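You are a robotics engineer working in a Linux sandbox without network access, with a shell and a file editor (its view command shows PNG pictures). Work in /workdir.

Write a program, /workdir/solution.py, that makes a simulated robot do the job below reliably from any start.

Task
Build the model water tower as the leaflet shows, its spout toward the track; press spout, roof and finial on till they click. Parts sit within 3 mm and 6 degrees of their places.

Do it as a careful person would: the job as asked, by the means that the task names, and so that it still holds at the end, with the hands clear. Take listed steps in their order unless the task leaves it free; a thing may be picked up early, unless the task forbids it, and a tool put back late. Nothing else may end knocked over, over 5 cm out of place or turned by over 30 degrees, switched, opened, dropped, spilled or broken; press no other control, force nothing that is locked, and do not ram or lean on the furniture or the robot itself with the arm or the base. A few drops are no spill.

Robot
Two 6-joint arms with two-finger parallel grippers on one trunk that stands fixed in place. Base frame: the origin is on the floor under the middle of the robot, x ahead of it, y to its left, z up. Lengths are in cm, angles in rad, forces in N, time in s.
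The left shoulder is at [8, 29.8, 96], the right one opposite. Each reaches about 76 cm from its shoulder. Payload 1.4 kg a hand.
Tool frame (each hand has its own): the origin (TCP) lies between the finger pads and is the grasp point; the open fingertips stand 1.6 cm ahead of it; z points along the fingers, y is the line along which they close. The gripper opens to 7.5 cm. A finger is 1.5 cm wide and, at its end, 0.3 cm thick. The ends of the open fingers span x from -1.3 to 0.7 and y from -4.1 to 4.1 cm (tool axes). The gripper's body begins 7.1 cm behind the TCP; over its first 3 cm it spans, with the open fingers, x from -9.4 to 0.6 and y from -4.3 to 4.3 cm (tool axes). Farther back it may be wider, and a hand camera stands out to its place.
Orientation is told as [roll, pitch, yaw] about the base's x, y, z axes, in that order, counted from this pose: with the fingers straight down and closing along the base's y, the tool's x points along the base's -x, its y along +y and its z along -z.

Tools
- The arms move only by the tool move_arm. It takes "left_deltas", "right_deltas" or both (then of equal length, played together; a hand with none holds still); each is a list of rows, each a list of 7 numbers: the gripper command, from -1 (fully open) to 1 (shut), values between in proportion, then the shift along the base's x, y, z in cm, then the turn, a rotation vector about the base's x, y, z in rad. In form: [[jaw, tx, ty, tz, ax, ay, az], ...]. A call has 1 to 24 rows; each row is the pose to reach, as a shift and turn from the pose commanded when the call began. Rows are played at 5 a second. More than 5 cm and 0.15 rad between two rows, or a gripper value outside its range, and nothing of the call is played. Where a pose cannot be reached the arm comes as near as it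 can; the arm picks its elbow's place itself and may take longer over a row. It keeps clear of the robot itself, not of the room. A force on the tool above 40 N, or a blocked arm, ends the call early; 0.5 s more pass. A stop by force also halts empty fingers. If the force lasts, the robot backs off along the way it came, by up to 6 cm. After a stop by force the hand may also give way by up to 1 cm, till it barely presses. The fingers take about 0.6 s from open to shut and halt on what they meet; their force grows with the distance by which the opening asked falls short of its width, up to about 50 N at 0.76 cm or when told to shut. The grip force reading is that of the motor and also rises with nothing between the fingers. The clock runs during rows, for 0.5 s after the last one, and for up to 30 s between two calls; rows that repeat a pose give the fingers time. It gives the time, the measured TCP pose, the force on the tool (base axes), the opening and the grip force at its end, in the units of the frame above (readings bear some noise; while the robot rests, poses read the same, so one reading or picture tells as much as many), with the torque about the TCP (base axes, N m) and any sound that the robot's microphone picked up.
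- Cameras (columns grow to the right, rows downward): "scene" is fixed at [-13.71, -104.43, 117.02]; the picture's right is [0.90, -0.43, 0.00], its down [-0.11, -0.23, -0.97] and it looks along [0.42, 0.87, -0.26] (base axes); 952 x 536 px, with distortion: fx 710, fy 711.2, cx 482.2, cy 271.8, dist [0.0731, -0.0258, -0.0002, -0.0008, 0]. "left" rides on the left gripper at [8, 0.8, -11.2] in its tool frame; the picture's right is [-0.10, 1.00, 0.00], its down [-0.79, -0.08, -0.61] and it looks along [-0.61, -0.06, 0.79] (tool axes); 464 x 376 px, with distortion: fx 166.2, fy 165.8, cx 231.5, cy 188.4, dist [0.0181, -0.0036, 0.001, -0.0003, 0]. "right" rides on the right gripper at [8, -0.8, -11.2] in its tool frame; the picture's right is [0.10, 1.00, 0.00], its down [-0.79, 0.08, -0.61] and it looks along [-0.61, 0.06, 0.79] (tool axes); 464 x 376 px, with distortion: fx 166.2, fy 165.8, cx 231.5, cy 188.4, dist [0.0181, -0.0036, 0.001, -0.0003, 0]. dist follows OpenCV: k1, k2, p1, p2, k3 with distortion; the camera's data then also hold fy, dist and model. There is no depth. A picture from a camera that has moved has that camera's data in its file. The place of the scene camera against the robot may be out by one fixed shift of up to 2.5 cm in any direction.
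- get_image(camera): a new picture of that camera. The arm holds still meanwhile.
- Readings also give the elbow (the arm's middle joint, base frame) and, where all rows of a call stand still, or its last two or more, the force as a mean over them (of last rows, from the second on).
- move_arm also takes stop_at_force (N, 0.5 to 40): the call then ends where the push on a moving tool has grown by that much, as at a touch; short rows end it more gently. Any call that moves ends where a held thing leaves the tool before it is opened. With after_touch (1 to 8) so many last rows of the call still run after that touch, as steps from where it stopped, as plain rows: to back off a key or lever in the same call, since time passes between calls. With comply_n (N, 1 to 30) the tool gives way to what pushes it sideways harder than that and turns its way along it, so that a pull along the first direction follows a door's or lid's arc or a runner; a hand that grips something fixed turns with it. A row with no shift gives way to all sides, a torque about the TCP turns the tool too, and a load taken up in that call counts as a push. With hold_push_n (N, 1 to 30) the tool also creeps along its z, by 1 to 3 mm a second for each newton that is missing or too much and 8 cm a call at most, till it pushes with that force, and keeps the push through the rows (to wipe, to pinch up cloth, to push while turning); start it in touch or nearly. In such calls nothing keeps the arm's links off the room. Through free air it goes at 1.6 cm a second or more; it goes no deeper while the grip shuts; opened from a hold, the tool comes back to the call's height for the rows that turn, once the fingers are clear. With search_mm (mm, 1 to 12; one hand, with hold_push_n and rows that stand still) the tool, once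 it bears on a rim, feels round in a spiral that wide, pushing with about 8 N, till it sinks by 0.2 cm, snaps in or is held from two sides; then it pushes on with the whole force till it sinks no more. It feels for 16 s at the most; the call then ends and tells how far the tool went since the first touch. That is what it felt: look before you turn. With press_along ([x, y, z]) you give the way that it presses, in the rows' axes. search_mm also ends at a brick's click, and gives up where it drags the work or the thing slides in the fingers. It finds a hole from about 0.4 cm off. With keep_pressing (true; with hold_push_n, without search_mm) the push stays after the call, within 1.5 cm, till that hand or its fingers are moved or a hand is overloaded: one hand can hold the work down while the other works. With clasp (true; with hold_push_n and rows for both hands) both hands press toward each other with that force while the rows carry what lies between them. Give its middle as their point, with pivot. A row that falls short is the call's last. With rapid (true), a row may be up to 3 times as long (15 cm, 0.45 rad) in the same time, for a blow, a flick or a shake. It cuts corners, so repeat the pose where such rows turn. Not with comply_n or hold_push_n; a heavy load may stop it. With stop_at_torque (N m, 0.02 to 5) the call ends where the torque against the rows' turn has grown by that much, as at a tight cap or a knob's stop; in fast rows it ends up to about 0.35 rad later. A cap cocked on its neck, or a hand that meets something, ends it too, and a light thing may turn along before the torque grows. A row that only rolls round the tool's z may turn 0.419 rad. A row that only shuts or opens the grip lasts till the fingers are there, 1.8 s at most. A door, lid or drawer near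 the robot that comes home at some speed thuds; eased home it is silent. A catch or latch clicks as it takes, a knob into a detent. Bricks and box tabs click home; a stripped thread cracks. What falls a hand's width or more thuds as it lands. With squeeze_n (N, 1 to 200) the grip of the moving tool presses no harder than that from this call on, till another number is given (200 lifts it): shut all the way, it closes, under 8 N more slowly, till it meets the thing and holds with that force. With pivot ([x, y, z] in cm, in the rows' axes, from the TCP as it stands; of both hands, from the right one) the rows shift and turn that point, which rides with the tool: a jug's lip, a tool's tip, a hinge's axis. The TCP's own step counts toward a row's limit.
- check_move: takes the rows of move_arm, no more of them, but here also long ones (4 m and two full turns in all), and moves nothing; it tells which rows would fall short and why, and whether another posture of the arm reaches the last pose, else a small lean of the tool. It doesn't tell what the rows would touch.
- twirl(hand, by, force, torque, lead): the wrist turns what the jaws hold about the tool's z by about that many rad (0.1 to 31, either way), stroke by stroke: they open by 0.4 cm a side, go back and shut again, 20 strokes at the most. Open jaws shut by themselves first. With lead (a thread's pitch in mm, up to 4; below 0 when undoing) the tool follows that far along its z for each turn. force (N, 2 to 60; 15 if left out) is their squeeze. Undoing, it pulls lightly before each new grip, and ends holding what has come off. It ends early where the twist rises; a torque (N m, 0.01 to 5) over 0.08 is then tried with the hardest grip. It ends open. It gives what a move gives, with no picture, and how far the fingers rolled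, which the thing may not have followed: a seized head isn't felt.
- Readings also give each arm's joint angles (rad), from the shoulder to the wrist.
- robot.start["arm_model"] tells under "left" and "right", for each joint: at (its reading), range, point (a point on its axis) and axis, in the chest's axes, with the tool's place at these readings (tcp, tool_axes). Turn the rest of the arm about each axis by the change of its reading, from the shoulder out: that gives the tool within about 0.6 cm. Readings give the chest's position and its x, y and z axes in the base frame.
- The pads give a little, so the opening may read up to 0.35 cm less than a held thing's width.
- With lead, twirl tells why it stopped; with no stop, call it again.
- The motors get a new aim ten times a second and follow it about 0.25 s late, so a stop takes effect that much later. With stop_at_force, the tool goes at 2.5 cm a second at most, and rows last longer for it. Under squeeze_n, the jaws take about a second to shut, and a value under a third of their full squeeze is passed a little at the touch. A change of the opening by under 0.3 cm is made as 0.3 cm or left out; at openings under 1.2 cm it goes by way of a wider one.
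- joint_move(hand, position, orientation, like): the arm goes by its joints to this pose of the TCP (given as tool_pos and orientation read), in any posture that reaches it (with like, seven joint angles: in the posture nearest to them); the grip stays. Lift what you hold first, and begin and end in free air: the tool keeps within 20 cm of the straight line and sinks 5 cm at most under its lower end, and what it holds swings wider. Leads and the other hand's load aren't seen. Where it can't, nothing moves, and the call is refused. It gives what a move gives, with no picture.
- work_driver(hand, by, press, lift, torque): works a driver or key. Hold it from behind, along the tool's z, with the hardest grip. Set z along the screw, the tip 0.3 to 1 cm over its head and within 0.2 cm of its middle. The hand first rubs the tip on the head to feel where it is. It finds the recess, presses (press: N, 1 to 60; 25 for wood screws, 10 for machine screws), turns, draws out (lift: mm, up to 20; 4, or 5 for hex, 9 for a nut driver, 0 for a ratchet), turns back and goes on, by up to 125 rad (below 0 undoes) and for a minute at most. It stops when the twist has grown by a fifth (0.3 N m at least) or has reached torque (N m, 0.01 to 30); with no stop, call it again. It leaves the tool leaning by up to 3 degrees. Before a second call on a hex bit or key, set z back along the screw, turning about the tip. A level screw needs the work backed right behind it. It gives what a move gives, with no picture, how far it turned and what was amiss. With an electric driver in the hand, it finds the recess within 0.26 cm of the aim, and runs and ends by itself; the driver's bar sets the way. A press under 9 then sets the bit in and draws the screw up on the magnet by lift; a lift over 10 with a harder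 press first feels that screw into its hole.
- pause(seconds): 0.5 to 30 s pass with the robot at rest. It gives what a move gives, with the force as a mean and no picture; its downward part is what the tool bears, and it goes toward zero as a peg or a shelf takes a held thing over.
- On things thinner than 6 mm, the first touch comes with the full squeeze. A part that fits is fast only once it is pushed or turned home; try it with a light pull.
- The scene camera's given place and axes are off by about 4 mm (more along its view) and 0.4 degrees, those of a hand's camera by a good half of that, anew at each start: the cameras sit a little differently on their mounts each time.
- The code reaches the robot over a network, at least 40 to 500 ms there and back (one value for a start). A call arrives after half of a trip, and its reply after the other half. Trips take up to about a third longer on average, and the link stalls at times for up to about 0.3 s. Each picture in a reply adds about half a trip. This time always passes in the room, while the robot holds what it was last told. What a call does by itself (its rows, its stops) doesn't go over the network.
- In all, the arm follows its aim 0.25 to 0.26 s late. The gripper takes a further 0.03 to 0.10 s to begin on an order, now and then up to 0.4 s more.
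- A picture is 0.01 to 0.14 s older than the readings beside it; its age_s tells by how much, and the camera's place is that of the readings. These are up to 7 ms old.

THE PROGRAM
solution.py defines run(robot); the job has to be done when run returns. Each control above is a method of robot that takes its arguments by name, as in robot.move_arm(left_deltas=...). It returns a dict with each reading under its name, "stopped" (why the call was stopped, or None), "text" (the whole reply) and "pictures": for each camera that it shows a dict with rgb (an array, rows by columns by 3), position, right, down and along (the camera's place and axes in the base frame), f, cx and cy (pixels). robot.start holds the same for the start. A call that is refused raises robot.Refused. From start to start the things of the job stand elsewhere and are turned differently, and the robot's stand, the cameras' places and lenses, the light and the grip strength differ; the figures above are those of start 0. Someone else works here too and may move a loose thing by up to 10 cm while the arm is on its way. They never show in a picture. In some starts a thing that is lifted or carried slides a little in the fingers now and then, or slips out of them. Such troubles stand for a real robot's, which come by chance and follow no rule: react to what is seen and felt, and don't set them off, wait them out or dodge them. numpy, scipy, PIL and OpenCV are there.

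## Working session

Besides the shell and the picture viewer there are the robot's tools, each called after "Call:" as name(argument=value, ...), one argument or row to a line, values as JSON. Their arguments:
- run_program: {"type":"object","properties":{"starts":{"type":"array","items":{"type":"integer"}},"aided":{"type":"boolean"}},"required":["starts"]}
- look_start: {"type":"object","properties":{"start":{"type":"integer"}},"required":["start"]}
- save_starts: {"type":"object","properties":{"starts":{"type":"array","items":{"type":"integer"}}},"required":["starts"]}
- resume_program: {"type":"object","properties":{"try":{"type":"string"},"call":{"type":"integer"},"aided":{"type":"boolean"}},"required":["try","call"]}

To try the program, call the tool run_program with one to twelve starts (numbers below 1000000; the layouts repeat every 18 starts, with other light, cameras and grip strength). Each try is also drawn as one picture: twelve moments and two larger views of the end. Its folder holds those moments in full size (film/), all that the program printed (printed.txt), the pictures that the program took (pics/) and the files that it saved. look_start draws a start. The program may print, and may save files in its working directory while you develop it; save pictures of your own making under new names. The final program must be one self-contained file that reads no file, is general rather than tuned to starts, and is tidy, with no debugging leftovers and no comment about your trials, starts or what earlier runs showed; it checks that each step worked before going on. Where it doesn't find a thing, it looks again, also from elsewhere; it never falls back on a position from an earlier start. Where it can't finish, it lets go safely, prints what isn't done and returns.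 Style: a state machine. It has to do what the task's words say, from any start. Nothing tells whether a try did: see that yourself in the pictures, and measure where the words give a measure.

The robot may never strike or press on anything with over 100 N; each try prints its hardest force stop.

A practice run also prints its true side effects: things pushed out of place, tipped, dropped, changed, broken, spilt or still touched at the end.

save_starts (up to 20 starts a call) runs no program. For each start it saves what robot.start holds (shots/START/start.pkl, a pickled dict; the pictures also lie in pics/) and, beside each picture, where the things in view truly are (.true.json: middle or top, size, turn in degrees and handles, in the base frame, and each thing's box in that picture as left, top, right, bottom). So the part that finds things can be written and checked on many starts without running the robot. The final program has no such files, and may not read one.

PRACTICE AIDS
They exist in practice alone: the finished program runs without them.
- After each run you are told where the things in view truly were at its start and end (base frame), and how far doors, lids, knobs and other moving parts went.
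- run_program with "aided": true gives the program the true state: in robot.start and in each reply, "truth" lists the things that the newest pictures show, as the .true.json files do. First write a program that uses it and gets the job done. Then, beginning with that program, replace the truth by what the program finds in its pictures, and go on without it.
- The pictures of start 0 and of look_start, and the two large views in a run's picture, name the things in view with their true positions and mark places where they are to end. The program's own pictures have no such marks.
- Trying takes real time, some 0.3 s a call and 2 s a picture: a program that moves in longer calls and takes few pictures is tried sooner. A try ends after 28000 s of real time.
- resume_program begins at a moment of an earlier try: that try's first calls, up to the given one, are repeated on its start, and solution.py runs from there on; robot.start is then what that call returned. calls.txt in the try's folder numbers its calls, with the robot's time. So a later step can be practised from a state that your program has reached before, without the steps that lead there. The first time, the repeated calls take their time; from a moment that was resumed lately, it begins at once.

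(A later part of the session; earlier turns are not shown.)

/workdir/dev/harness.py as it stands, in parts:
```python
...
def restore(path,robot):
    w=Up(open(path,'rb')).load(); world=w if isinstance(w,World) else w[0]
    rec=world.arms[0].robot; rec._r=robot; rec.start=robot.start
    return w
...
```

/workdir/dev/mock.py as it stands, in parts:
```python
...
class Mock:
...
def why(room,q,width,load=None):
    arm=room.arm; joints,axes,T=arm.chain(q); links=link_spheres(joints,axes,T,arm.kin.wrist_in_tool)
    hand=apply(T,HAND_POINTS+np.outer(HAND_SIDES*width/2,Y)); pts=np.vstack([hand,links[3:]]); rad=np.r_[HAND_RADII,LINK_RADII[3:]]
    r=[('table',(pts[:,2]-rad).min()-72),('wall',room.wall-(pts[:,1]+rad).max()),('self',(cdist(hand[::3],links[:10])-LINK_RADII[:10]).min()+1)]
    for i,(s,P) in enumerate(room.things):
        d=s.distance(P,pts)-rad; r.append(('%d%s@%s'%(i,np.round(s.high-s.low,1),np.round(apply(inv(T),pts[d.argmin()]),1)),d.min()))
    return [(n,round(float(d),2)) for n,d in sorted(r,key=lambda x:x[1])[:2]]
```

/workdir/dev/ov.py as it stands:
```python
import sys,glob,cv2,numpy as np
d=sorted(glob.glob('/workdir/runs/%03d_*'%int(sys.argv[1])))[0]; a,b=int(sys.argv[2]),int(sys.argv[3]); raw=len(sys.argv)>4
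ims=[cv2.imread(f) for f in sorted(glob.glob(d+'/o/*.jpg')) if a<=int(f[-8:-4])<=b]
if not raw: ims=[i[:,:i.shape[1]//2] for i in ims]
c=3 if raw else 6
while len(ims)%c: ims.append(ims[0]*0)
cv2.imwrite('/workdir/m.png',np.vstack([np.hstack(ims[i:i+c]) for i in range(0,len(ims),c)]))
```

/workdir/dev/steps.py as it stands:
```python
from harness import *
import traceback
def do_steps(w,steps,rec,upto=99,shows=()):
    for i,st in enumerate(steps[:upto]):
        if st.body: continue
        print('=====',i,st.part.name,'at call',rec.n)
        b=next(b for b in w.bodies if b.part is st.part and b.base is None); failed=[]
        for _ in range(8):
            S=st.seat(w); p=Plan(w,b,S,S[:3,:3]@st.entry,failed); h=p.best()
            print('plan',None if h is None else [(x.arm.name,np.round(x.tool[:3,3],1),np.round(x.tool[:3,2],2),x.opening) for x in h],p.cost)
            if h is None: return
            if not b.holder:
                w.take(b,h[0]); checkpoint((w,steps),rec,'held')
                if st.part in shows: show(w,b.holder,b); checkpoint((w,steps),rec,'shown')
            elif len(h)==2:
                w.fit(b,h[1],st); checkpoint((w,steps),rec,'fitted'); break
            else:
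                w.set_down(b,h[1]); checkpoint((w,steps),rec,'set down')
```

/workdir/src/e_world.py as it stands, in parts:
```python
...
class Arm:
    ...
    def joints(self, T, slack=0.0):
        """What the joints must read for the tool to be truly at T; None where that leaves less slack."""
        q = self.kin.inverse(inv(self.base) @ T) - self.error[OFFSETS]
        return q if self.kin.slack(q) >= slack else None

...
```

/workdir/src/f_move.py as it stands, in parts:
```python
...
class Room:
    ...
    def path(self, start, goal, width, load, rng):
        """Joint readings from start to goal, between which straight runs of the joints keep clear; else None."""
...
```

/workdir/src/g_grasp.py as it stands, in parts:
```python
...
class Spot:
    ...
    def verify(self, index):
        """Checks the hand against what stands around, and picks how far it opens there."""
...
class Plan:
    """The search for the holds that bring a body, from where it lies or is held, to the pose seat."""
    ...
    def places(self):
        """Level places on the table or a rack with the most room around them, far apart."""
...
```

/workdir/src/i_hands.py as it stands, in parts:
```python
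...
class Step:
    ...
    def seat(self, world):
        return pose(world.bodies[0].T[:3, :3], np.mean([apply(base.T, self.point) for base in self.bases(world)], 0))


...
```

```bash
cd /workdir && head -c 9000 runs/012_start4/printed.txt; ls runs/012_start4 runs/012_start4/film
```

```text
True [ 0.157  0.195 -0.056 -0.    -0.     0.   ]
True [-0.113  0.178  0.142 -0.002 -0.     0.   ]
   #4 look l platform[ok m0.69 n102 s0] spout[ok m0.72 n27 s0] tank[ok m0.70 n53 s0] roof[ok m0.63 n74 s0] finial[ok m0.76 n24 s0]
   #6 look l platform[ok m0.69 n84 s0] spout[ok m0.65 n29 s1] tank[ok m0.66 n74 s0] roof[ok m0.71 n92 s0] finial[ok m0.81 n22 s0]
   #8 look l platform[ok m0.77 n161 s1] spout[ok m0.69 n38 s0] tank[ok m0.74 n124 s1] roof[ok m0.64 n74 s0] finial[ok m0.66 n16 s1]
   #10 look r frost casing[ok m0.69 n24 s0] bent[ok m0.59 n88 s1] bent[ok m0.67 n86 s0] ladder[ok m0.46 n114 s0]
   #12 look r frost casing[ok m0.71 n57 s0] bent[ok m0.68 n98 s1] bent[ok m0.65 n95 s0] ladder[ok m0.46 n171 s2]
   #14 look r frost casing[ok m0.63 n40 s1] bent[ok m0.72 n76 s0] bent[ok m0.66 n84 s0] ladder[BAD m0.38 n98 s1]
== checkpoint 14 
===== 0 frost casing at call 14
plan [('right', array([ 43.3, -34.8,  79. ]), array([ 0.03,  0.1 , -0.99]), np.float64(3.7)), ('right', array([ 31.8, -11.2,  79.5]), array([ 0.1 ,  0.02, -0.99]), np.float64(3.7))] 0.012918507803259469
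   #17 look r frost casing[ok m0.71 n46 s2]
   #19 look r frost casing[ok m0.65 n50 s2]
   #21 look r frost casing[ok m0.72 n55 s1]
  grasp error [-0.032  0.037  0.005  0.001  0.001  0.005]
  shut 1.95 2.0 [-0.8  1.6 -0.7]
  shut 1.9 2.0 [-1.   0.5  0.1]
   #25 look r frost casing[ok m0.77 n51 s2]
== checkpoint 25 held
plan [('right', array([ 43.3, -34.7,  81.3]), array([ 0.01,  0.1 , -1.  ]), None), ('right', array([ 31.9, -11.2,  79.4]), array([ 0.08,  0.02, -1.  ]), np.float64(3.5999999999999996))] 0.004438272308700238
   #31 look l footing[ok m0.76 n337 s6] frost casing[ok m0.76 n44 s2]
   #32 look r footing[ok m0.72 n348 s6] frost casing[ok m0.67 n55 s1]
   #34 look l footing[ok m0.76 n321 s1] frost casing[ok m0.66 n44 s1]
   #35 look r footing[ok m0.70 n346 s5] frost casing[ok m0.63 n55 s1]
   #37 look l footing[ok m0.76 n306 s0] frost casing[ok m0.67 n42 s4]
   #38 look r footing[ok m0.71 n345 s6] frost casing[ok m0.70 n55 s1]
   #40 look l footing[ok m0.76 n305 s0] frost casing[ok m0.64 n42 s3]
   #41 look r footing[ok m0.72 n346 s8] frost casing[ok m0.66 n55 s1]
  hover 0 [-0.023 -0.003  1.064  0.    -0.001 -0.003]
     over 0.15 sunk 0.20 [ 0.2 -0.2  1.3]
     over 0.4 sunk 0.47 [0.6 0.6 0.4]
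     home 0.3 sunk 0.90 [1.6 1.5 9.4]
   #45 look l footing[ok m0.76 n305 s0] frost casing[ok m0.60 n33 s1]
   #46 look r footing[ok m0.76 n351 s4] frost casing[ok m0.62 n45 s1]
  pressed [-0.03   0.053 -0.034  0.001 -0.012 -0.003]
   #50 look l footing[ok m0.74 n307 s0] frost casing[ok m0.64 n53 s1]
   #51 look r footing[ok m0.71 n353 s6] frost casing[ok m0.66 n48 s5]
  released [-0.036  0.041 -0.078  0.004  0.01  -0.001]
== checkpoint 51 fitted
===== 1 bent at call 51
plan [('right', array([ 32.4, -28.9,  80. ]), array([-0.02,  0.02, -1.  ]), np.float64(6.9)), ('right', array([31.5, -9.1, 80.4]), array([-0.,  0., -1.]), np.float64(6.9))] 0.00042841751941122833
   #54 look r bent[ok m0.52 n112 s5]
   #56 look r bent[ok m0.51 n126 s5]
   #58 look r bent[ok m0.52 n142 s3]
  grasp error [-0.042 -0.015  0.035  0.001  0.003 -0.002]
  shut 5.15 5.2 [ 1.   0.2 -0.3]
  shut 5.09 5.2 [ 0.4 -0.4  0.4]
   #62 look r bent[ok m0.57 n149 s1]
== checkpoint 62 held
plan [('right', array([ 32.5, -28.9,  82.4]), array([-0.01,  0.  , -1.  ]), None), ('right', array([31.4, -9. , 80.3]), array([ 0.  , -0.03, -1.  ]), np.float64(6.79))] 0.0004076002249686245
   #67 look l footing[ok m0.69 n226 s1] bent[ok m0.54 n120 s5]
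   #68 look r footing[ok m0.79 n293 s2] bent[ok m0.50 n149 s3]
   #70 look l footing[ok m0.67 n225 s1] bent[ok m0.49 n120 s1]
   #71 look r footing[ok m0.80 n270 s1] bent[ok m0.46 n125 s1]
   #73 look l footing[ok m0.66 n225 s0] bent[ok m0.50 n121 s2]
   #74 look r footing[ok m0.80 n267 s2] bent[ok m0.43 n123 s1]
   #76 look l footing[ok m0.65 n212 s0] bent[ok m0.43 n122 s4]
   #77 look r footing[ok m0.81 n269 s2] bent[ok m0.45 n123 s0]
  hover 0 [ 0.028 -0.13   0.993  0.001 -0.002  0.005]
   #79 look l footing[ok m0.63 n222 s0] bent[ok m0.42 n121 s1]
   #80 look r footing[ok m0.80 n266 s1] bent[ok m0.49 n119 s4]
  hover 1 [ 0.045  0.048  1.045  0.003 -0.002  0.004]
     over 0.15 sunk 0.09 [-0.7  0.   3. ]
     over 0.4 sunk 0.37 [1.1 1.3 0.7]
     home 0.3 sunk 0.80 [1.3 2.6 8.4]
   #84 look l footing[ok m0.66 n212 s0] bent[BAD m0.41 n105 s1]
   #85 look r footing[ok m0.82 n254 s1] bent[ok m0.47 n107 s0]
  pressed [-0.016 -0.02   0.023  0.004 -0.001  0.003]
   #89 look l footing[ok m0.71 n212 s0] bent[ok m0.48 n124 s1]
   #90 look r footing[ok m0.82 n263 s1] bent[ok m0.62 n97 s1]
  released [-0.013 -0.007  0.092 -0.006 -0.001 -0.   ]
== checkpoint 90 fitted
===== 2 bent at call 90
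plan [('right', array([ 42.5, -28.5,  80. ]), array([-0., -0., -1.]), np.float64(6.9)), ('right', array([ 32.4, -13.2,  80.4]), array([-0.,  0., -1.]), np.float64(6.9))] 1.3635398390098669e-05
   #93 look r bent[ok m0.53 n111 s2]
   #95 look r bent[ok m0.54 n125 s0]
   #97 look r bent[ok m0.52 n142 s1]
  grasp error [ 0.018 -0.018  0.028 -0.001  0.002  0.003]
  shut 5.14 5.2 [-1.9 -0.2  0.3]
  shut 5.09 5.2 [-2.6 -0.3  0.9]
   #101 look r bent[ok m0.55 n154 s0]
== checkpoint 101 held
plan [('right', array([ 42.4, -28.5,  82.3]), array([-0., -0., -1.]), None), ('right', array([ 32.4, -13.2,  80.4]), array([-0.,  0., -1.]), np.float64(6.79))] 5.3958043875737e-06
   #105 look l footing[ok m0.73 n252 s1] bent[ok m0.58 n89 s2]
   #106 look r footing[ok m0.70 n186 s1] bent[ok m0.44 n150 s2]
   #108 look l footing[ok m0.73 n247 s1] bent[ok m0.60 n79 s4]
   #109 look r footing[ok m0.69 n216 s3] bent[BAD m0.37 n151 s30]
   #111 look l footing[ok m0.74 n238 s2] bent[ok m0.54 n66 s1]
   #112 look r footing[ok m0.69 n217 s1] bent[BAD m0.35 n147 s0]
   #114 look l footing[ok m0.74 n236 s2] bent[ok m0.49 n75 s2]
   #115 look r footing[ok m0.68 n210 s1] bent[BAD m0.39 n152 s15]
  hover 0 [-0.024  0.016  1.089  0.002  0.002 -0.001]
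     over 0.15 sunk 0.03 [-0.2  1.   1.7]
     over 0.4 sunk 0.15 [0.2 0.1 3.8]
     over 0.7 sunk 0.61 [-0.4  0.2  1.6]
     home 0.3 sunk 0.81 [0.1 1.3 7.9]
   #120 look l footing[ok m0.74 n241 s1] bent[ok m0.46 n58 s4]
   #121 look r footing[ok m0.77 n187 s1] bent[BAD m0.36 n128 s2]
  pressed [ 0.001 -0.042  0.025 -0.001 -0.006 -0.007]
   #125 look l footing[ok m0.72 n241 s1] bent[ok m0.48 n77 s1]
   #126 look r footing[ok m0.73 n221 s1] bent[ok m0.42 n113 s5]
  released [ 0.035  0.16   0.065  0.021 -0.009 -0.003]
== checkpoint 126 fitted
===== 3 platform at call 126
plan [('left', array([40.4, 23.7, 74.9]), array([ 0.08,  0.17, -0.98]), np.float64(7.5)), ('left', array([31.4, -8.8, 81.8]), array([ 0.09, -0.4 , -0.91]), np.float64(7.5))] 1.4882343959323339
   #130 look l platform[ok m0.75 n134 s0]
   #132 look l platform[ok m0.73 n140 s1]
   #134 look l platform[ok m0.72 n144 s1]
  grasp error [ 0.01  -0.113 -0.047 -0.003  0.004 -0.005]
   #136 look l platform[ok m0.72 n145 s1]
  grasp error [-0.099 -0.081  0.065 -0.003 -0.003 -0.002]
   #138 look l platform[ok m0.72 n144 s0]
  grasp error [ 0.131  0.005  0.136  0.005 -0.    -0.001]
  shut 5.74 5.8 [0.4 0.  0.5]
  shut 5.7 5.8 [1.1 0.3 0.1]
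   #142 look l platform[ok m0.69 n131 s1]
== checkpoint 142 held
   #150 look r platform[ok m0.81 n112 s6]
   #155 look r platform[ok m0.76 n121 s5]
   #160 look r platform[ok m0.76 n111 s1]
== checkpoint 162 shown
plan [('left', array([38.6,  5.1, 90.8]), array([ 0.24, -0.97, -0.02]), None), ('left', array([31.4, -8.8, 81.7]), array([ 0.09, -0.39, -0.92]), np.float64(7.4))] 0.1033810668162953
   #166 look r bent[ok m0.57 n87 s3] bent[ok m0.47 n172 s1] platform[ok m0.66 n79 s3]
   #167 look l bent[BAD m0.40 n136 s2] bent[BAD m0.18 n6 s0] platform[ok m0.73 n131 s4]
   #169 look r bent[ok m0.55 n71 s1] bent[ok m0.45 n172 s0] platform[ok m0.62 n82 s1]
   #170 look l bent[ok m0.45 n123 s3] bent[BAD m0.14 n7 s0] platform[ok m0.73 n131 s5]
   #172 look r bent[ok m0.51 n61 s1] bent[ok m0.44 n166 s0] platform[ok m0.61 n84 s2]
   #173 look l bent[ok m0.44 n115 s1] bent[BAD m0.13 n7 s0] platform[ok m0.66 n131 s5]
   #175 look r bent[ok m0.51 n62 s1] bent[ok m0.45 n168 s0] platform[ok m0.62 n83 s2]
   #176 look l bent[ok m0.44 n111 s1] bent[BAD m0.07 n7 s0] platform[ok m0.68 n131 s6]
  hover 0 [-0.022 -0.082  0.883  0.001  0.002 -0.002]
     over 0.15 sunk 0.21 [-2.6  1.9  0.3]
     over 0.4 sunk 0.38 [-0.3  0.7  0.2]
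     home 0.3 sunk 0.67 [0.4 2.6 5. ]
   #180 look r bent[ok m0.47 n51 s1] bent[ok m0.44 n138 s2] platform[ok m0.65 n86 s0]
   #181 look l bent[BAD m0.41 n106 s3] bent[BAD m0.18 n5 s0] platform[ok m0.72 n130 s6]
  pressed [-0.052  0.19   0.098  0.01   0.005 -0.002]
   #185 look r bent[ok m0.51 n53 s1] bent[ok m0.45 n138 s2] platform[ok m0.64 n100 s2]
   #186 look l bent[ok m0.47 n78 s2] bent[BAD m0.00 n0 s0] platform[ok m0.80 n136 s3]
  released [-0.014 -0.005  0.077  0.003  0.    -0.003]
== checkpoint 186 fitted
runs/012_start4:
calls.txt
ck0014.pkl
ck0025.pkl
ck0051.pkl
ck0062.pkl
ck0090.pkl
ck0101.pkl
ck0126.pkl
ck0142.pkl
ck0162.pkl
ck0186.pkl
film
film.png
o
pics
printed.txt
solution.py
under_platf.png
views.pkl

runs/012_start4/film:
00_0s.png
01_21s.png
02_41s.png
03_55s.png
04_71s.png
05_93s.png
06_111s.png
07_136s.png
08_162s.png
09_185s.png
10_223s.png
11_263s.png
```

View /workdir/runs/012_start4/under_platf.png

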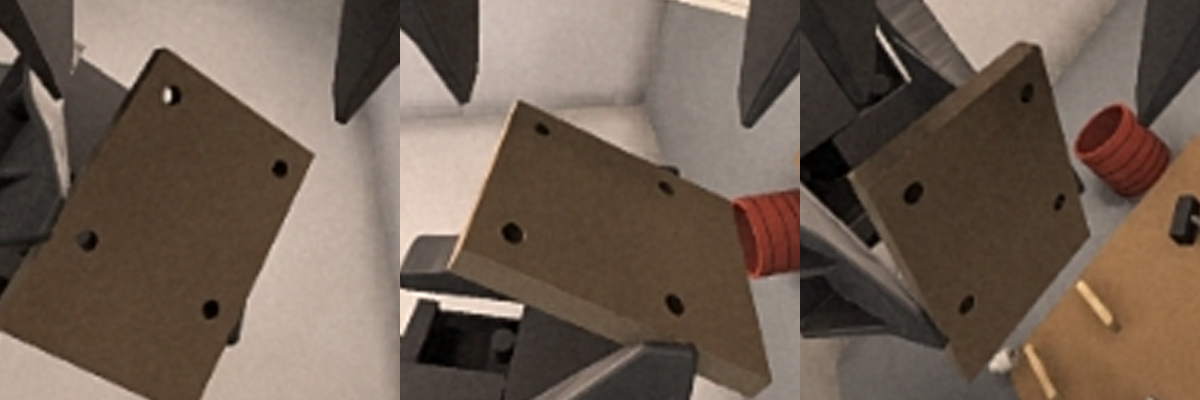

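```bash
cd /workdir && cat > solution.py <<'EOF'
import sys; sys.path.insert(0,'/workdir/dev')
from steps import *
def run(robot):
    w,steps=restore('/workdir/runs/012_start4/ck0186.pkl',robot); rec=w.arms[0].robot
    try: do_steps(w,steps,rec,9,(SPOUT,TANK,ROOF,FINIAL))
    except Exception: traceback.print_exc(file=sys.stdout)
EOF
```

```text
(no output)
```

Call:
resume_program(
  try="012_start4",
  call=186,
  aided=true,
)

```text
start 4: the program ran to its end; ended at 263 s after 0 calls; force stops 0; side effects: none; picture: runs/013_start4/film.png
truly, at the start (base frame, cm): water tower footing middle [31.5, -9.4, 73.0], turned -167.0 degrees; frost casing middle [43.3, -34.7, 76.1], turned -96.0 degrees; trestle bent middle [32.4, -28.9, 76.6], turned -88.0 degrees; trestle bent middle [42.4, -28.4, 76.6], turned -88.0 degrees; tank platform middle [41.0, 25.0, 73.7], turned -25.0 degrees; water tank middle [49.3, 25.1, 74.8], turned 83.0 degrees; tower ladder middle [42.8, -38.4, 79.2], turned -88.0 degrees; water spout middle [47.2, 15.8, 73.2], turned -86.0 degrees; tank roof middle [30.8, 4.9, 74.2], turned 4.0 degrees; roof finial middle [31.7, 24.3, 73.2], turned 54.0 degrees; tank parts rack middle [41.2, 13.8, 72.8], turned -98.0 degrees; trestle parts rack middle [37.6, -33.1, 72.8], turned -88.0 degrees; water tower leaflet middle [69.0, -7.2, 85.3], turned -86.0 degrees
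truly, at the end (base frame, cm): water tower footing middle [31.5, -9.4, 73.0], turned -167.0 degrees; frost casing middle [31.9, -11.2, 76.7], turned -167.0 degrees; trestle bent middle [31.4, -9.2, 77.0], turned 13.0 degrees; trestle bent middle [32.3, -13.2, 77.0], turned 13.0 degrees; tank platform middle [31.7, -10.5, 81.0], turned -167.0 degrees; water tank middle [49.3, 25.1, 74.8], turned 83.0 degrees; tower ladder middle [42.8, -38.4, 79.2], turned -88.0 degrees; water spout middle [47.2, 15.8, 73.2], turned -86.0 degrees; tank roof middle [30.8, 4.9, 74.2], turned 4.0 degrees; roof finial middle [31.7, 24.3, 73.2], turned 54.0 degrees; trestle parts rack middle [37.6, -33.1, 72.8], turned -88.0 degrees; tank parts rack middle [41.2, 13.8, 72.8], turned -98.0 degrees; water tower leaflet middle [69.0, -7.2, 85.3], turned -86.0 degrees
===== 4 spout at call 186
plan None inf
```

```bash
cd /workdir && cat > dev/t20.py <<'EOF'
from steps import *
from mock import why,Mock
w,steps=restore(sys.argv[1],Mock(4))
st=next(s for s in steps if not s.body)
b=next(b for b in w.bodies if b.part is st.part and b.base is None); S=st.seat(w)
print(b.pose)
p=Plan(w,b,S,S[:3,:3]@st.entry); print(p.places())
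ds=lambda i: '%s/%s/%.1f'%(p.grips[i][:3,1].round(1),p.grips[i][:3,2].round(2),p.costs[i])
for sp in (p.source,p.target):
    print('cheap',np.isfinite(sp.cost).sum((1,2))); ch=list(map(tuple,np.argwhere(np.isfinite(sp.cost))))
    for i in ch: sp.verify(i)
    print('exact',np.isfinite(sp.cost).sum((1,2)))
    for a in (0,1): print(a,*[ds(i) for i in np.flatnonzero(np.isfinite(sp.cost[a]).any(1))][:60])
    for i in ch[::len(ch)//14+1]: print('   ',np.array(i),ds(i[1]),why(p.rooms[i[0]],w.arms[i[0]].joints(sp.tools[i[1:]]),p.widths[i[1]]+1))
EOF
cd dev && OMP_NUM_THREADS=1 python t20.py ../runs/012_start4/ck0186.pkl; cd ..; python dev/ov.py 12 164 186 raw
```

```text
[[ 0.01 -0.4  -0.92 48.16]
 [ 0.    0.92 -0.4  17.93]
 [ 1.    0.    0.01 73.18]
 [ 0.    0.    0.    1.  ]]
[array([40.  ,  9.84, 72.6 ]), array([47.5 , -0.16, 72.  ]), array([ 47.5 , -11.16,  72.  ]), array([27.5 , 17.34, 72.  ])]
cheap [9 4]
exact [3 0]
0 [0. 1. 0.]/[-0.95  0.   -0.31]/0.9 [0. 1. 0.]/[-0.98  0.   -0.21]/0.9 [0. 1. 0.]/[-0.99  0.   -0.1 ]/0.9
1
    [  0 264   0] [0. 1. 0.]/[-0.59  0.   -0.81]/0.9 [('3[19.  22.   1.6]@[  9.9  -1.6 -10.6]', -0.89), ('table', -0.28)]
    [  0 265   0] [0. 1. 0.]/[-0.67  0.   -0.74]/0.9 [('3[19.  22.   1.6]@[ 0.6 -1.1  1.5]', -0.09), ('table', 0.49)]
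    [  0 266   0] [0. 1. 0.]/[-0.74  0.   -0.67]/0.9 [('3[19.  22.   1.6]@[ 0.6 -1.1  1.5]', -0.07), ('table', 0.52)]
    [  0 267   0] [0. 1. 0.]/[-0.81  0.   -0.59]/0.9 [('3[19.  22.   1.6]@[ 0.6 -1.1  1.5]', -0.04), ('table', 0.55)]
    [  0 268   0] [0. 1. 0.]/[-0.87  0.   -0.5 ]/0.9 [('3[19.  22.   1.6]@[ 0.6 -1.1  1.5]', -0.0), ('table', 0.58)]
    [  0 269   0] [0. 1. 0.]/[-0.91  0.   -0.41]/0.9 [('3[19.  22.   1.6]@[ 0.6 -1.1  1.5]', 0.04), ('table', 0.63)]
    [  0 270   0] [0. 1. 0.]/[-0.95  0.   -0.31]/0.9 [('3[19.  22.   1.6]@[ 0.6 -1.1  1.5]', 0.09), ('table', 0.68)]
    [  0 271   0] [0. 1. 0.]/[-0.98  0.   -0.21]/0.9 [('3[19.  22.   1.6]@[ 0.6 -1.1  1.5]', 0.15), ('table', 0.73)]
    [  0 272   0] [0. 1. 0.]/[-0.99  0.   -0.1 ]/0.9 [('3[19.  22.   1.6]@[ 0.6 -1.1  1.5]', 0.21), ('table', 0.79)]
    [  1 264   0] [0. 1. 0.]/[-0.59  0.   -0.81]/0.9 [('3[19.  22.   1.6]@[  9.9  -1.6 -10.6]', -0.88), ('table', -0.28)]
    [  1 265   0] [0. 1. 0.]/[-0.67  0.   -0.74]/0.9 [('3[19.  22.   1.6]@[ 0.6 -1.1  1.5]', -0.1), ('table', 0.49)]
    [  1 266   0] [0. 1. 0.]/[-0.74  0.   -0.67]/0.9 [('3[19.  22.   1.6]@[ 0.6 -1.1  1.5]', -0.07), ('table', 0.51)]
    [  1 267   0] [0. 1. 0.]/[-0.81  0.   -0.59]/0.9 [('3[19.  22.   1.6]@[ 0.6 -1.1  1.5]', -0.04), ('table', 0.54)]
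cheap [57 75]
exact [43 64]
0 [-1. -0. -0.]/[ 0.    0.98 -0.21]/0.0 [-1. -0. -0.]/[ 0.    0.98 -0.21]/0.6 [-1. -0. -0.]/[ 0.    0.95 -0.31]/0.0 [-1. -0. -0.]/[ 0.    0.95 -0.31]/0.6 [-1. -0. -0.]/[ 0.    0.91 -0.41]/0.0 [-1. -0. -0.]/[ 0.    0.91 -0.41]/0.6 [-1. -0. -0.]/[ 0.    0.87 -0.5 ]/0.0 [-1. -0. -0.]/[ 0.    0.87 -0.5 ]/0.6 [-1. -0. -0.]/[ 0.    0.81 -0.59]/0.0 [-1. -0. -0.]/[ 0.    0.81 -0.59]/0.6 [-1. -0. -0.]/[ 0.    0.74 -0.67]/0.0 [-1. -0. -0.]/[ 0.    0.74 -0.67]/0.6 [-1. -0. -0.]/[ 0.    0.67 -0.74]/0.0 [-1. -0. -0.]/[ 0.    0.67 -0.74]/0.6 [-1. -0. -0.]/[ 0.    0.59 -0.81]/0.0 [-1. -0. -0.]/[ 0.    0.59 -0.81]/0.6 [-1. -0. -0.]/[ 0.    0.5  -0.87]/0.0 [-1. -0. -0.]/[ 0.    0.5  -0.87]/0.6 [-1. -0. -0.]/[ 0.    0.41 -0.91]/0.0 [-1. -0. -0.]/[ 0.    0.41 -0.91]/0.6 [-1. -0. -0.]/[ 0.    0.31 -0.95]/0.0 [-1. -0. -0.]/[ 0.    0.31 -0.95]/0.6 [-1. -0. -0.]/[ 0.    0.21 -0.98]/0.0 [-1. -0. -0.]/[ 0.    0.21 -0.98]/0.6 [-1. -0. -0.]/[ 0.    0.1  -0.99]/0.0 [-1. -0. -0.]/[ 0.    0.1  -0.99]/0.6 [-1. -0. -0.]/[ 0.  0. -1.]/0.0 [-1. -0. -0.]/[ 0.  0. -1.]/0.6 [0. 1. 0.]/[ 0.21  0.   -0.98]/0.9 [0. 1. 0.]/[ 0.1   0.   -0.99]/0.9 [0. 1. 0.]/[ 0.  0. -1.]/0.9 [0. 1. 0.]/[-0.1   0.   -0.99]/0.9 [0. 1. 0.]/[-0.21  0.   -0.98]/0.9 [0. 1. 0.]/[-0.31  0.   -0.95]/0.9 [0. 1. 0.]/[-0.41  0.   -0.91]/0.9 [-0. -1. -0.]/[-0.59  0.   -0.81]/0.9 [-0. -1. -0.]/[-0.5   0.   -0.87]/0.9 [-0. -1. -0.]/[-0.41  0.   -0.91]/0.9 [-0. -1. -0.]/[-0.31  0.   -0.95]/0.9 [-0. -1. -0.]/[-0.21  0.   -0.98]/0.9 [-0. -1. -0.]/[-0.1   0.   -0.99]/0.9 [-0. -1. -0.]/[ 0.  0. -1.]/0.9 [-0. -1. -0.]/[ 0.1   0.   -0.99]/0.9
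1 [1. 0. 0.]/[ 0.   -0.95 -0.31]/0.0 [1. 0. 0.]/[ 0.   -0.95 -0.31]/0.6 [1. 0. 0.]/[ 0.   -0.91 -0.41]/0.0 [1. 0. 0.]/[ 0.   -0.91 -0.41]/0.6 [1. 0. 0.]/[ 0.   -0.87 -0.5 ]/0.0 [1. 0. 0.]/[ 0.   -0.87 -0.5 ]/0.6 [1. 0. 0.]/[ 0.   -0.81 -0.59]/0.0 [1. 0. 0.]/[ 0.   -0.81 -0.59]/0.6 [1. 0. 0.]/[ 0.   -0.74 -0.67]/0.0 [1. 0. 0.]/[ 0.   -0.74 -0.67]/0.6 [1. 0. 0.]/[ 0.   -0.67 -0.74]/0.0 [1. 0. 0.]/[ 0.   -0.67 -0.74]/0.6 [1. 0. 0.]/[ 0.   -0.59 -0.81]/0.0 [1. 0. 0.]/[ 0.   -0.59 -0.81]/0.6 [1. 0. 0.]/[ 0.   -0.5  -0.87]/0.0 [1. 0. 0.]/[ 0.   -0.5  -0.87]/0.6 [1. 0. 0.]/[ 0.   -0.41 -0.91]/0.0 [1. 0. 0.]/[ 0.   -0.41 -0.91]/0.6 [1. 0. 0.]/[ 0.   -0.31 -0.95]/0.0 [1. 0. 0.]/[ 0.   -0.31 -0.95]/0.6 [1. 0. 0.]/[ 0.   -0.21 -0.98]/0.0 [1. 0. 0.]/[ 0.   -0.21 -0.98]/0.6 [1. 0. 0.]/[ 0.   -0.1  -0.99]/0.0 [1. 0. 0.]/[ 0.   -0.1  -0.99]/0.6 [1. 0. 0.]/[ 0.  0. -1.]/0.0 [1. 0. 0.]/[ 0.  0. -1.]/0.6 [1. 0. 0.]/[ 0.    0.1  -0.99]/0.0 [1. 0. 0.]/[ 0.    0.1  -0.99]/0.6 [1. 0. 0.]/[ 0.    0.21 -0.98]/0.0 [1. 0. 0.]/[ 0.    0.21 -0.98]/0.6 [1. 0. 0.]/[ 0.    0.31 -0.95]/0.0 [1. 0. 0.]/[ 0.    0.31 -0.95]/0.6 [1. 0. 0.]/[ 0.    0.41 -0.91]/0.0 [1. 0. 0.]/[ 0.    0.41 -0.91]/0.6 [1. 0. 0.]/[ 0.    0.5  -0.87]/0.0 [1. 0. 0.]/[ 0.    0.5  -0.87]/0.6 [-1. -0. -0.]/[ 0.  0. -1.]/0.0 [-1. -0. -0.]/[ 0.  0. -1.]/0.6 [-1. -0. -0.]/[ 0.   -0.1  -0.99]/0.0 [-1. -0. -0.]/[ 0.   -0.1  -0.99]/0.6 [-1. -0. -0.]/[ 0.   -0.21 -0.98]/0.0 [-1. -0. -0.]/[ 0.   -0.21 -0.98]/0.6 [-1. -0. -0.]/[ 0.   -0.31 -0.95]/0.0 [-1. -0. -0.]/[ 0.   -0.31 -0.95]/0.6 [-1. -0. -0.]/[ 0.   -0.41 -0.91]/0.0 [-1. -0. -0.]/[ 0.   -0.41 -0.91]/0.6 [-1. -0. -0.]/[ 0.   -0.5  -0.87]/0.0 [-1. -0. -0.]/[ 0.   -0.5  -0.87]/0.6 [-1. -0. -0.]/[ 0.   -0.59 -0.81]/0.0 [-1. -0. -0.]/[ 0.   -0.59 -0.81]/0.6 [-1. -0. -0.]/[ 0.   -0.67 -0.74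]/0.0 [-1. -0. -0.]/[ 0.   -0.67 -0.74]/0.6 [-1. -0. -0.]/[ 0.   -0.74 -0.67]/0.6 [-1. -0. -0.]/[ 0.   -0.81 -0.59]/0.6 [-0. -1. -0.]/[-0.59  0.   -0.81]/0.9 [-0. -1. -0.]/[-0.5   0.   -0.87]/0.9 [-0. -1. -0.]/[-0.41  0.   -0.91]/0.9 [-0. -1. -0.]/[-0.31  0.   -0.95]/0.9 [-0. -1. -0.]/[-0.21  0.   -0.98]/0.9 [-0. -1. -0.]/[-0.1   0.   -0.99]/0.9
    [  0 154   0] [-1. -0. -0.]/[ 0.    0.98 -0.21]/0.0 [('10[5.9 5.9 3.5]@[  9.9   1.6 -10.6]', 0.25), ('8[5.8 7.7 1.6]@[ 0.6 -1.1  1.5]', 0.8)]
    [  0 164   0] [-1. -0. -0.]/[ 0.    0.74 -0.67]/0.0 [('8[5.8 7.7 1.6]@[ 0.1 -1.1  1.5]', 0.8), ('6[5.2 0.8 7.6]@[0.6 1.1 1.5]', 1.81)]
    [  0 174   0] [-1. -0. -0.]/[ 0.    0.31 -0.95]/0.0 [('8[5.8 7.7 1.6]@[-0.6 -1.1  1.5]', 0.8), ('6[5.2 0.8 7.6]@[-0.6 -1.1  1.5]', 1.89)]
    [  0 258   0] [0. 1. 0.]/[ 0.  0. -1.]/0.9 [('8[5.8 7.7 1.6]@[0.6 1.1 1.5]', 1.32), ('6[5.2 0.8 7.6]@[-0.6  1.1  1.5]', 2.46)]
    [  0 268   0] [0. 1. 0.]/[-0.87  0.   -0.5 ]/0.9 [('0[38.5 84.  11.5]@[ -6.8  -1.3 -11.4]', -2.12), ('8[5.8 7.7 1.6]@[-1.1  1.1  0.8]', 0.82)]
    [  0 286   0] [-0. -1. -0.]/[-0.5   0.   -0.87]/0.9 [('8[5.8 7.7 1.6]@[ 0.6 -1.1  1.5]', 1.05), ('6[5.2 0.8 7.6]@[ 0.6 -1.1  1.5]', 2.19)]
    [ 1 39  0] [1. 0. 0.]/[ 0.   -0.91 -0.41]/0.6 [('8[5.8 7.7 1.6]@[ 0.6 -1.1  1.5]', 0.8), ('6[5.2 0.8 7.6]@[0.6 1.5 0.4]', 2.27)]
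    [ 1 49  0] [1. 0. 0.]/[ 0.   -0.59 -0.81]/0.6 [('8[5.8 7.7 1.6]@[ 0.6 -1.1  1.5]', 0.79), ('6[5.2 0.8 7.6]@[ 0.6 -1.1  1.5]', 2.16)]
    [ 1 59  0] [1. 0. 0.]/[ 0.   -0.1  -0.99]/0.6 [('8[5.8 7.7 1.6]@[ 0.6 -1.1  1.5]', 1.01), ('6[5.2 0.8 7.6]@[ 0.6 -1.1  1.5]', 2.27)]
    [ 1 69  0] [1. 0. 0.]/[ 0.    0.41 -0.91]/0.6 [('8[5.8 7.7 1.6]@[-0.6 -1.1  1.5]', 0.88), ('6[5.2 0.8 7.6]@[ 0.1 -1.1  1.5]', 2.54)]
    [  1 187   0] [-1. -0. -0.]/[ 0.   -0.31 -0.95]/0.6 [('8[5.8 7.7 1.6]@[-0.6  1.1  1.5]', 0.91), ('6[5.2 0.8 7.6]@[-0.6  1.1  1.5]', 2.23)]
    [  1 197   0] [-1. -0. -0.]/[ 0.   -0.74 -0.67]/0.6 [('8[5.8 7.7 1.6]@[-6.3  1.3 -3.5]', 0.44), ('7[5.2 0.8 7.6]@[-5.3 -1.2 -3.1]', 1.23)]
    [  1 283   0] [-0. -1. -0.]/[-0.74  0.   -0.67]/0.9 [('0[38.5 84.  11.5]@[  9.9  -1.6 -10.6]', -1.97), ('8[5.8 7.7 1.6]@[ 0.6 -1.1  1.5]', 0.95)]
    [  1 293   0] [-0. -1. -0.]/[ 0.21  0.   -0.98]/0.9 [('8[5.8 7.7 1.6]@[-0.6 -1.1  1.5]', 1.21), ('6[5.2 0.8 7.6]@[-0.6 -1.1  1.5]', 2.35)]
```

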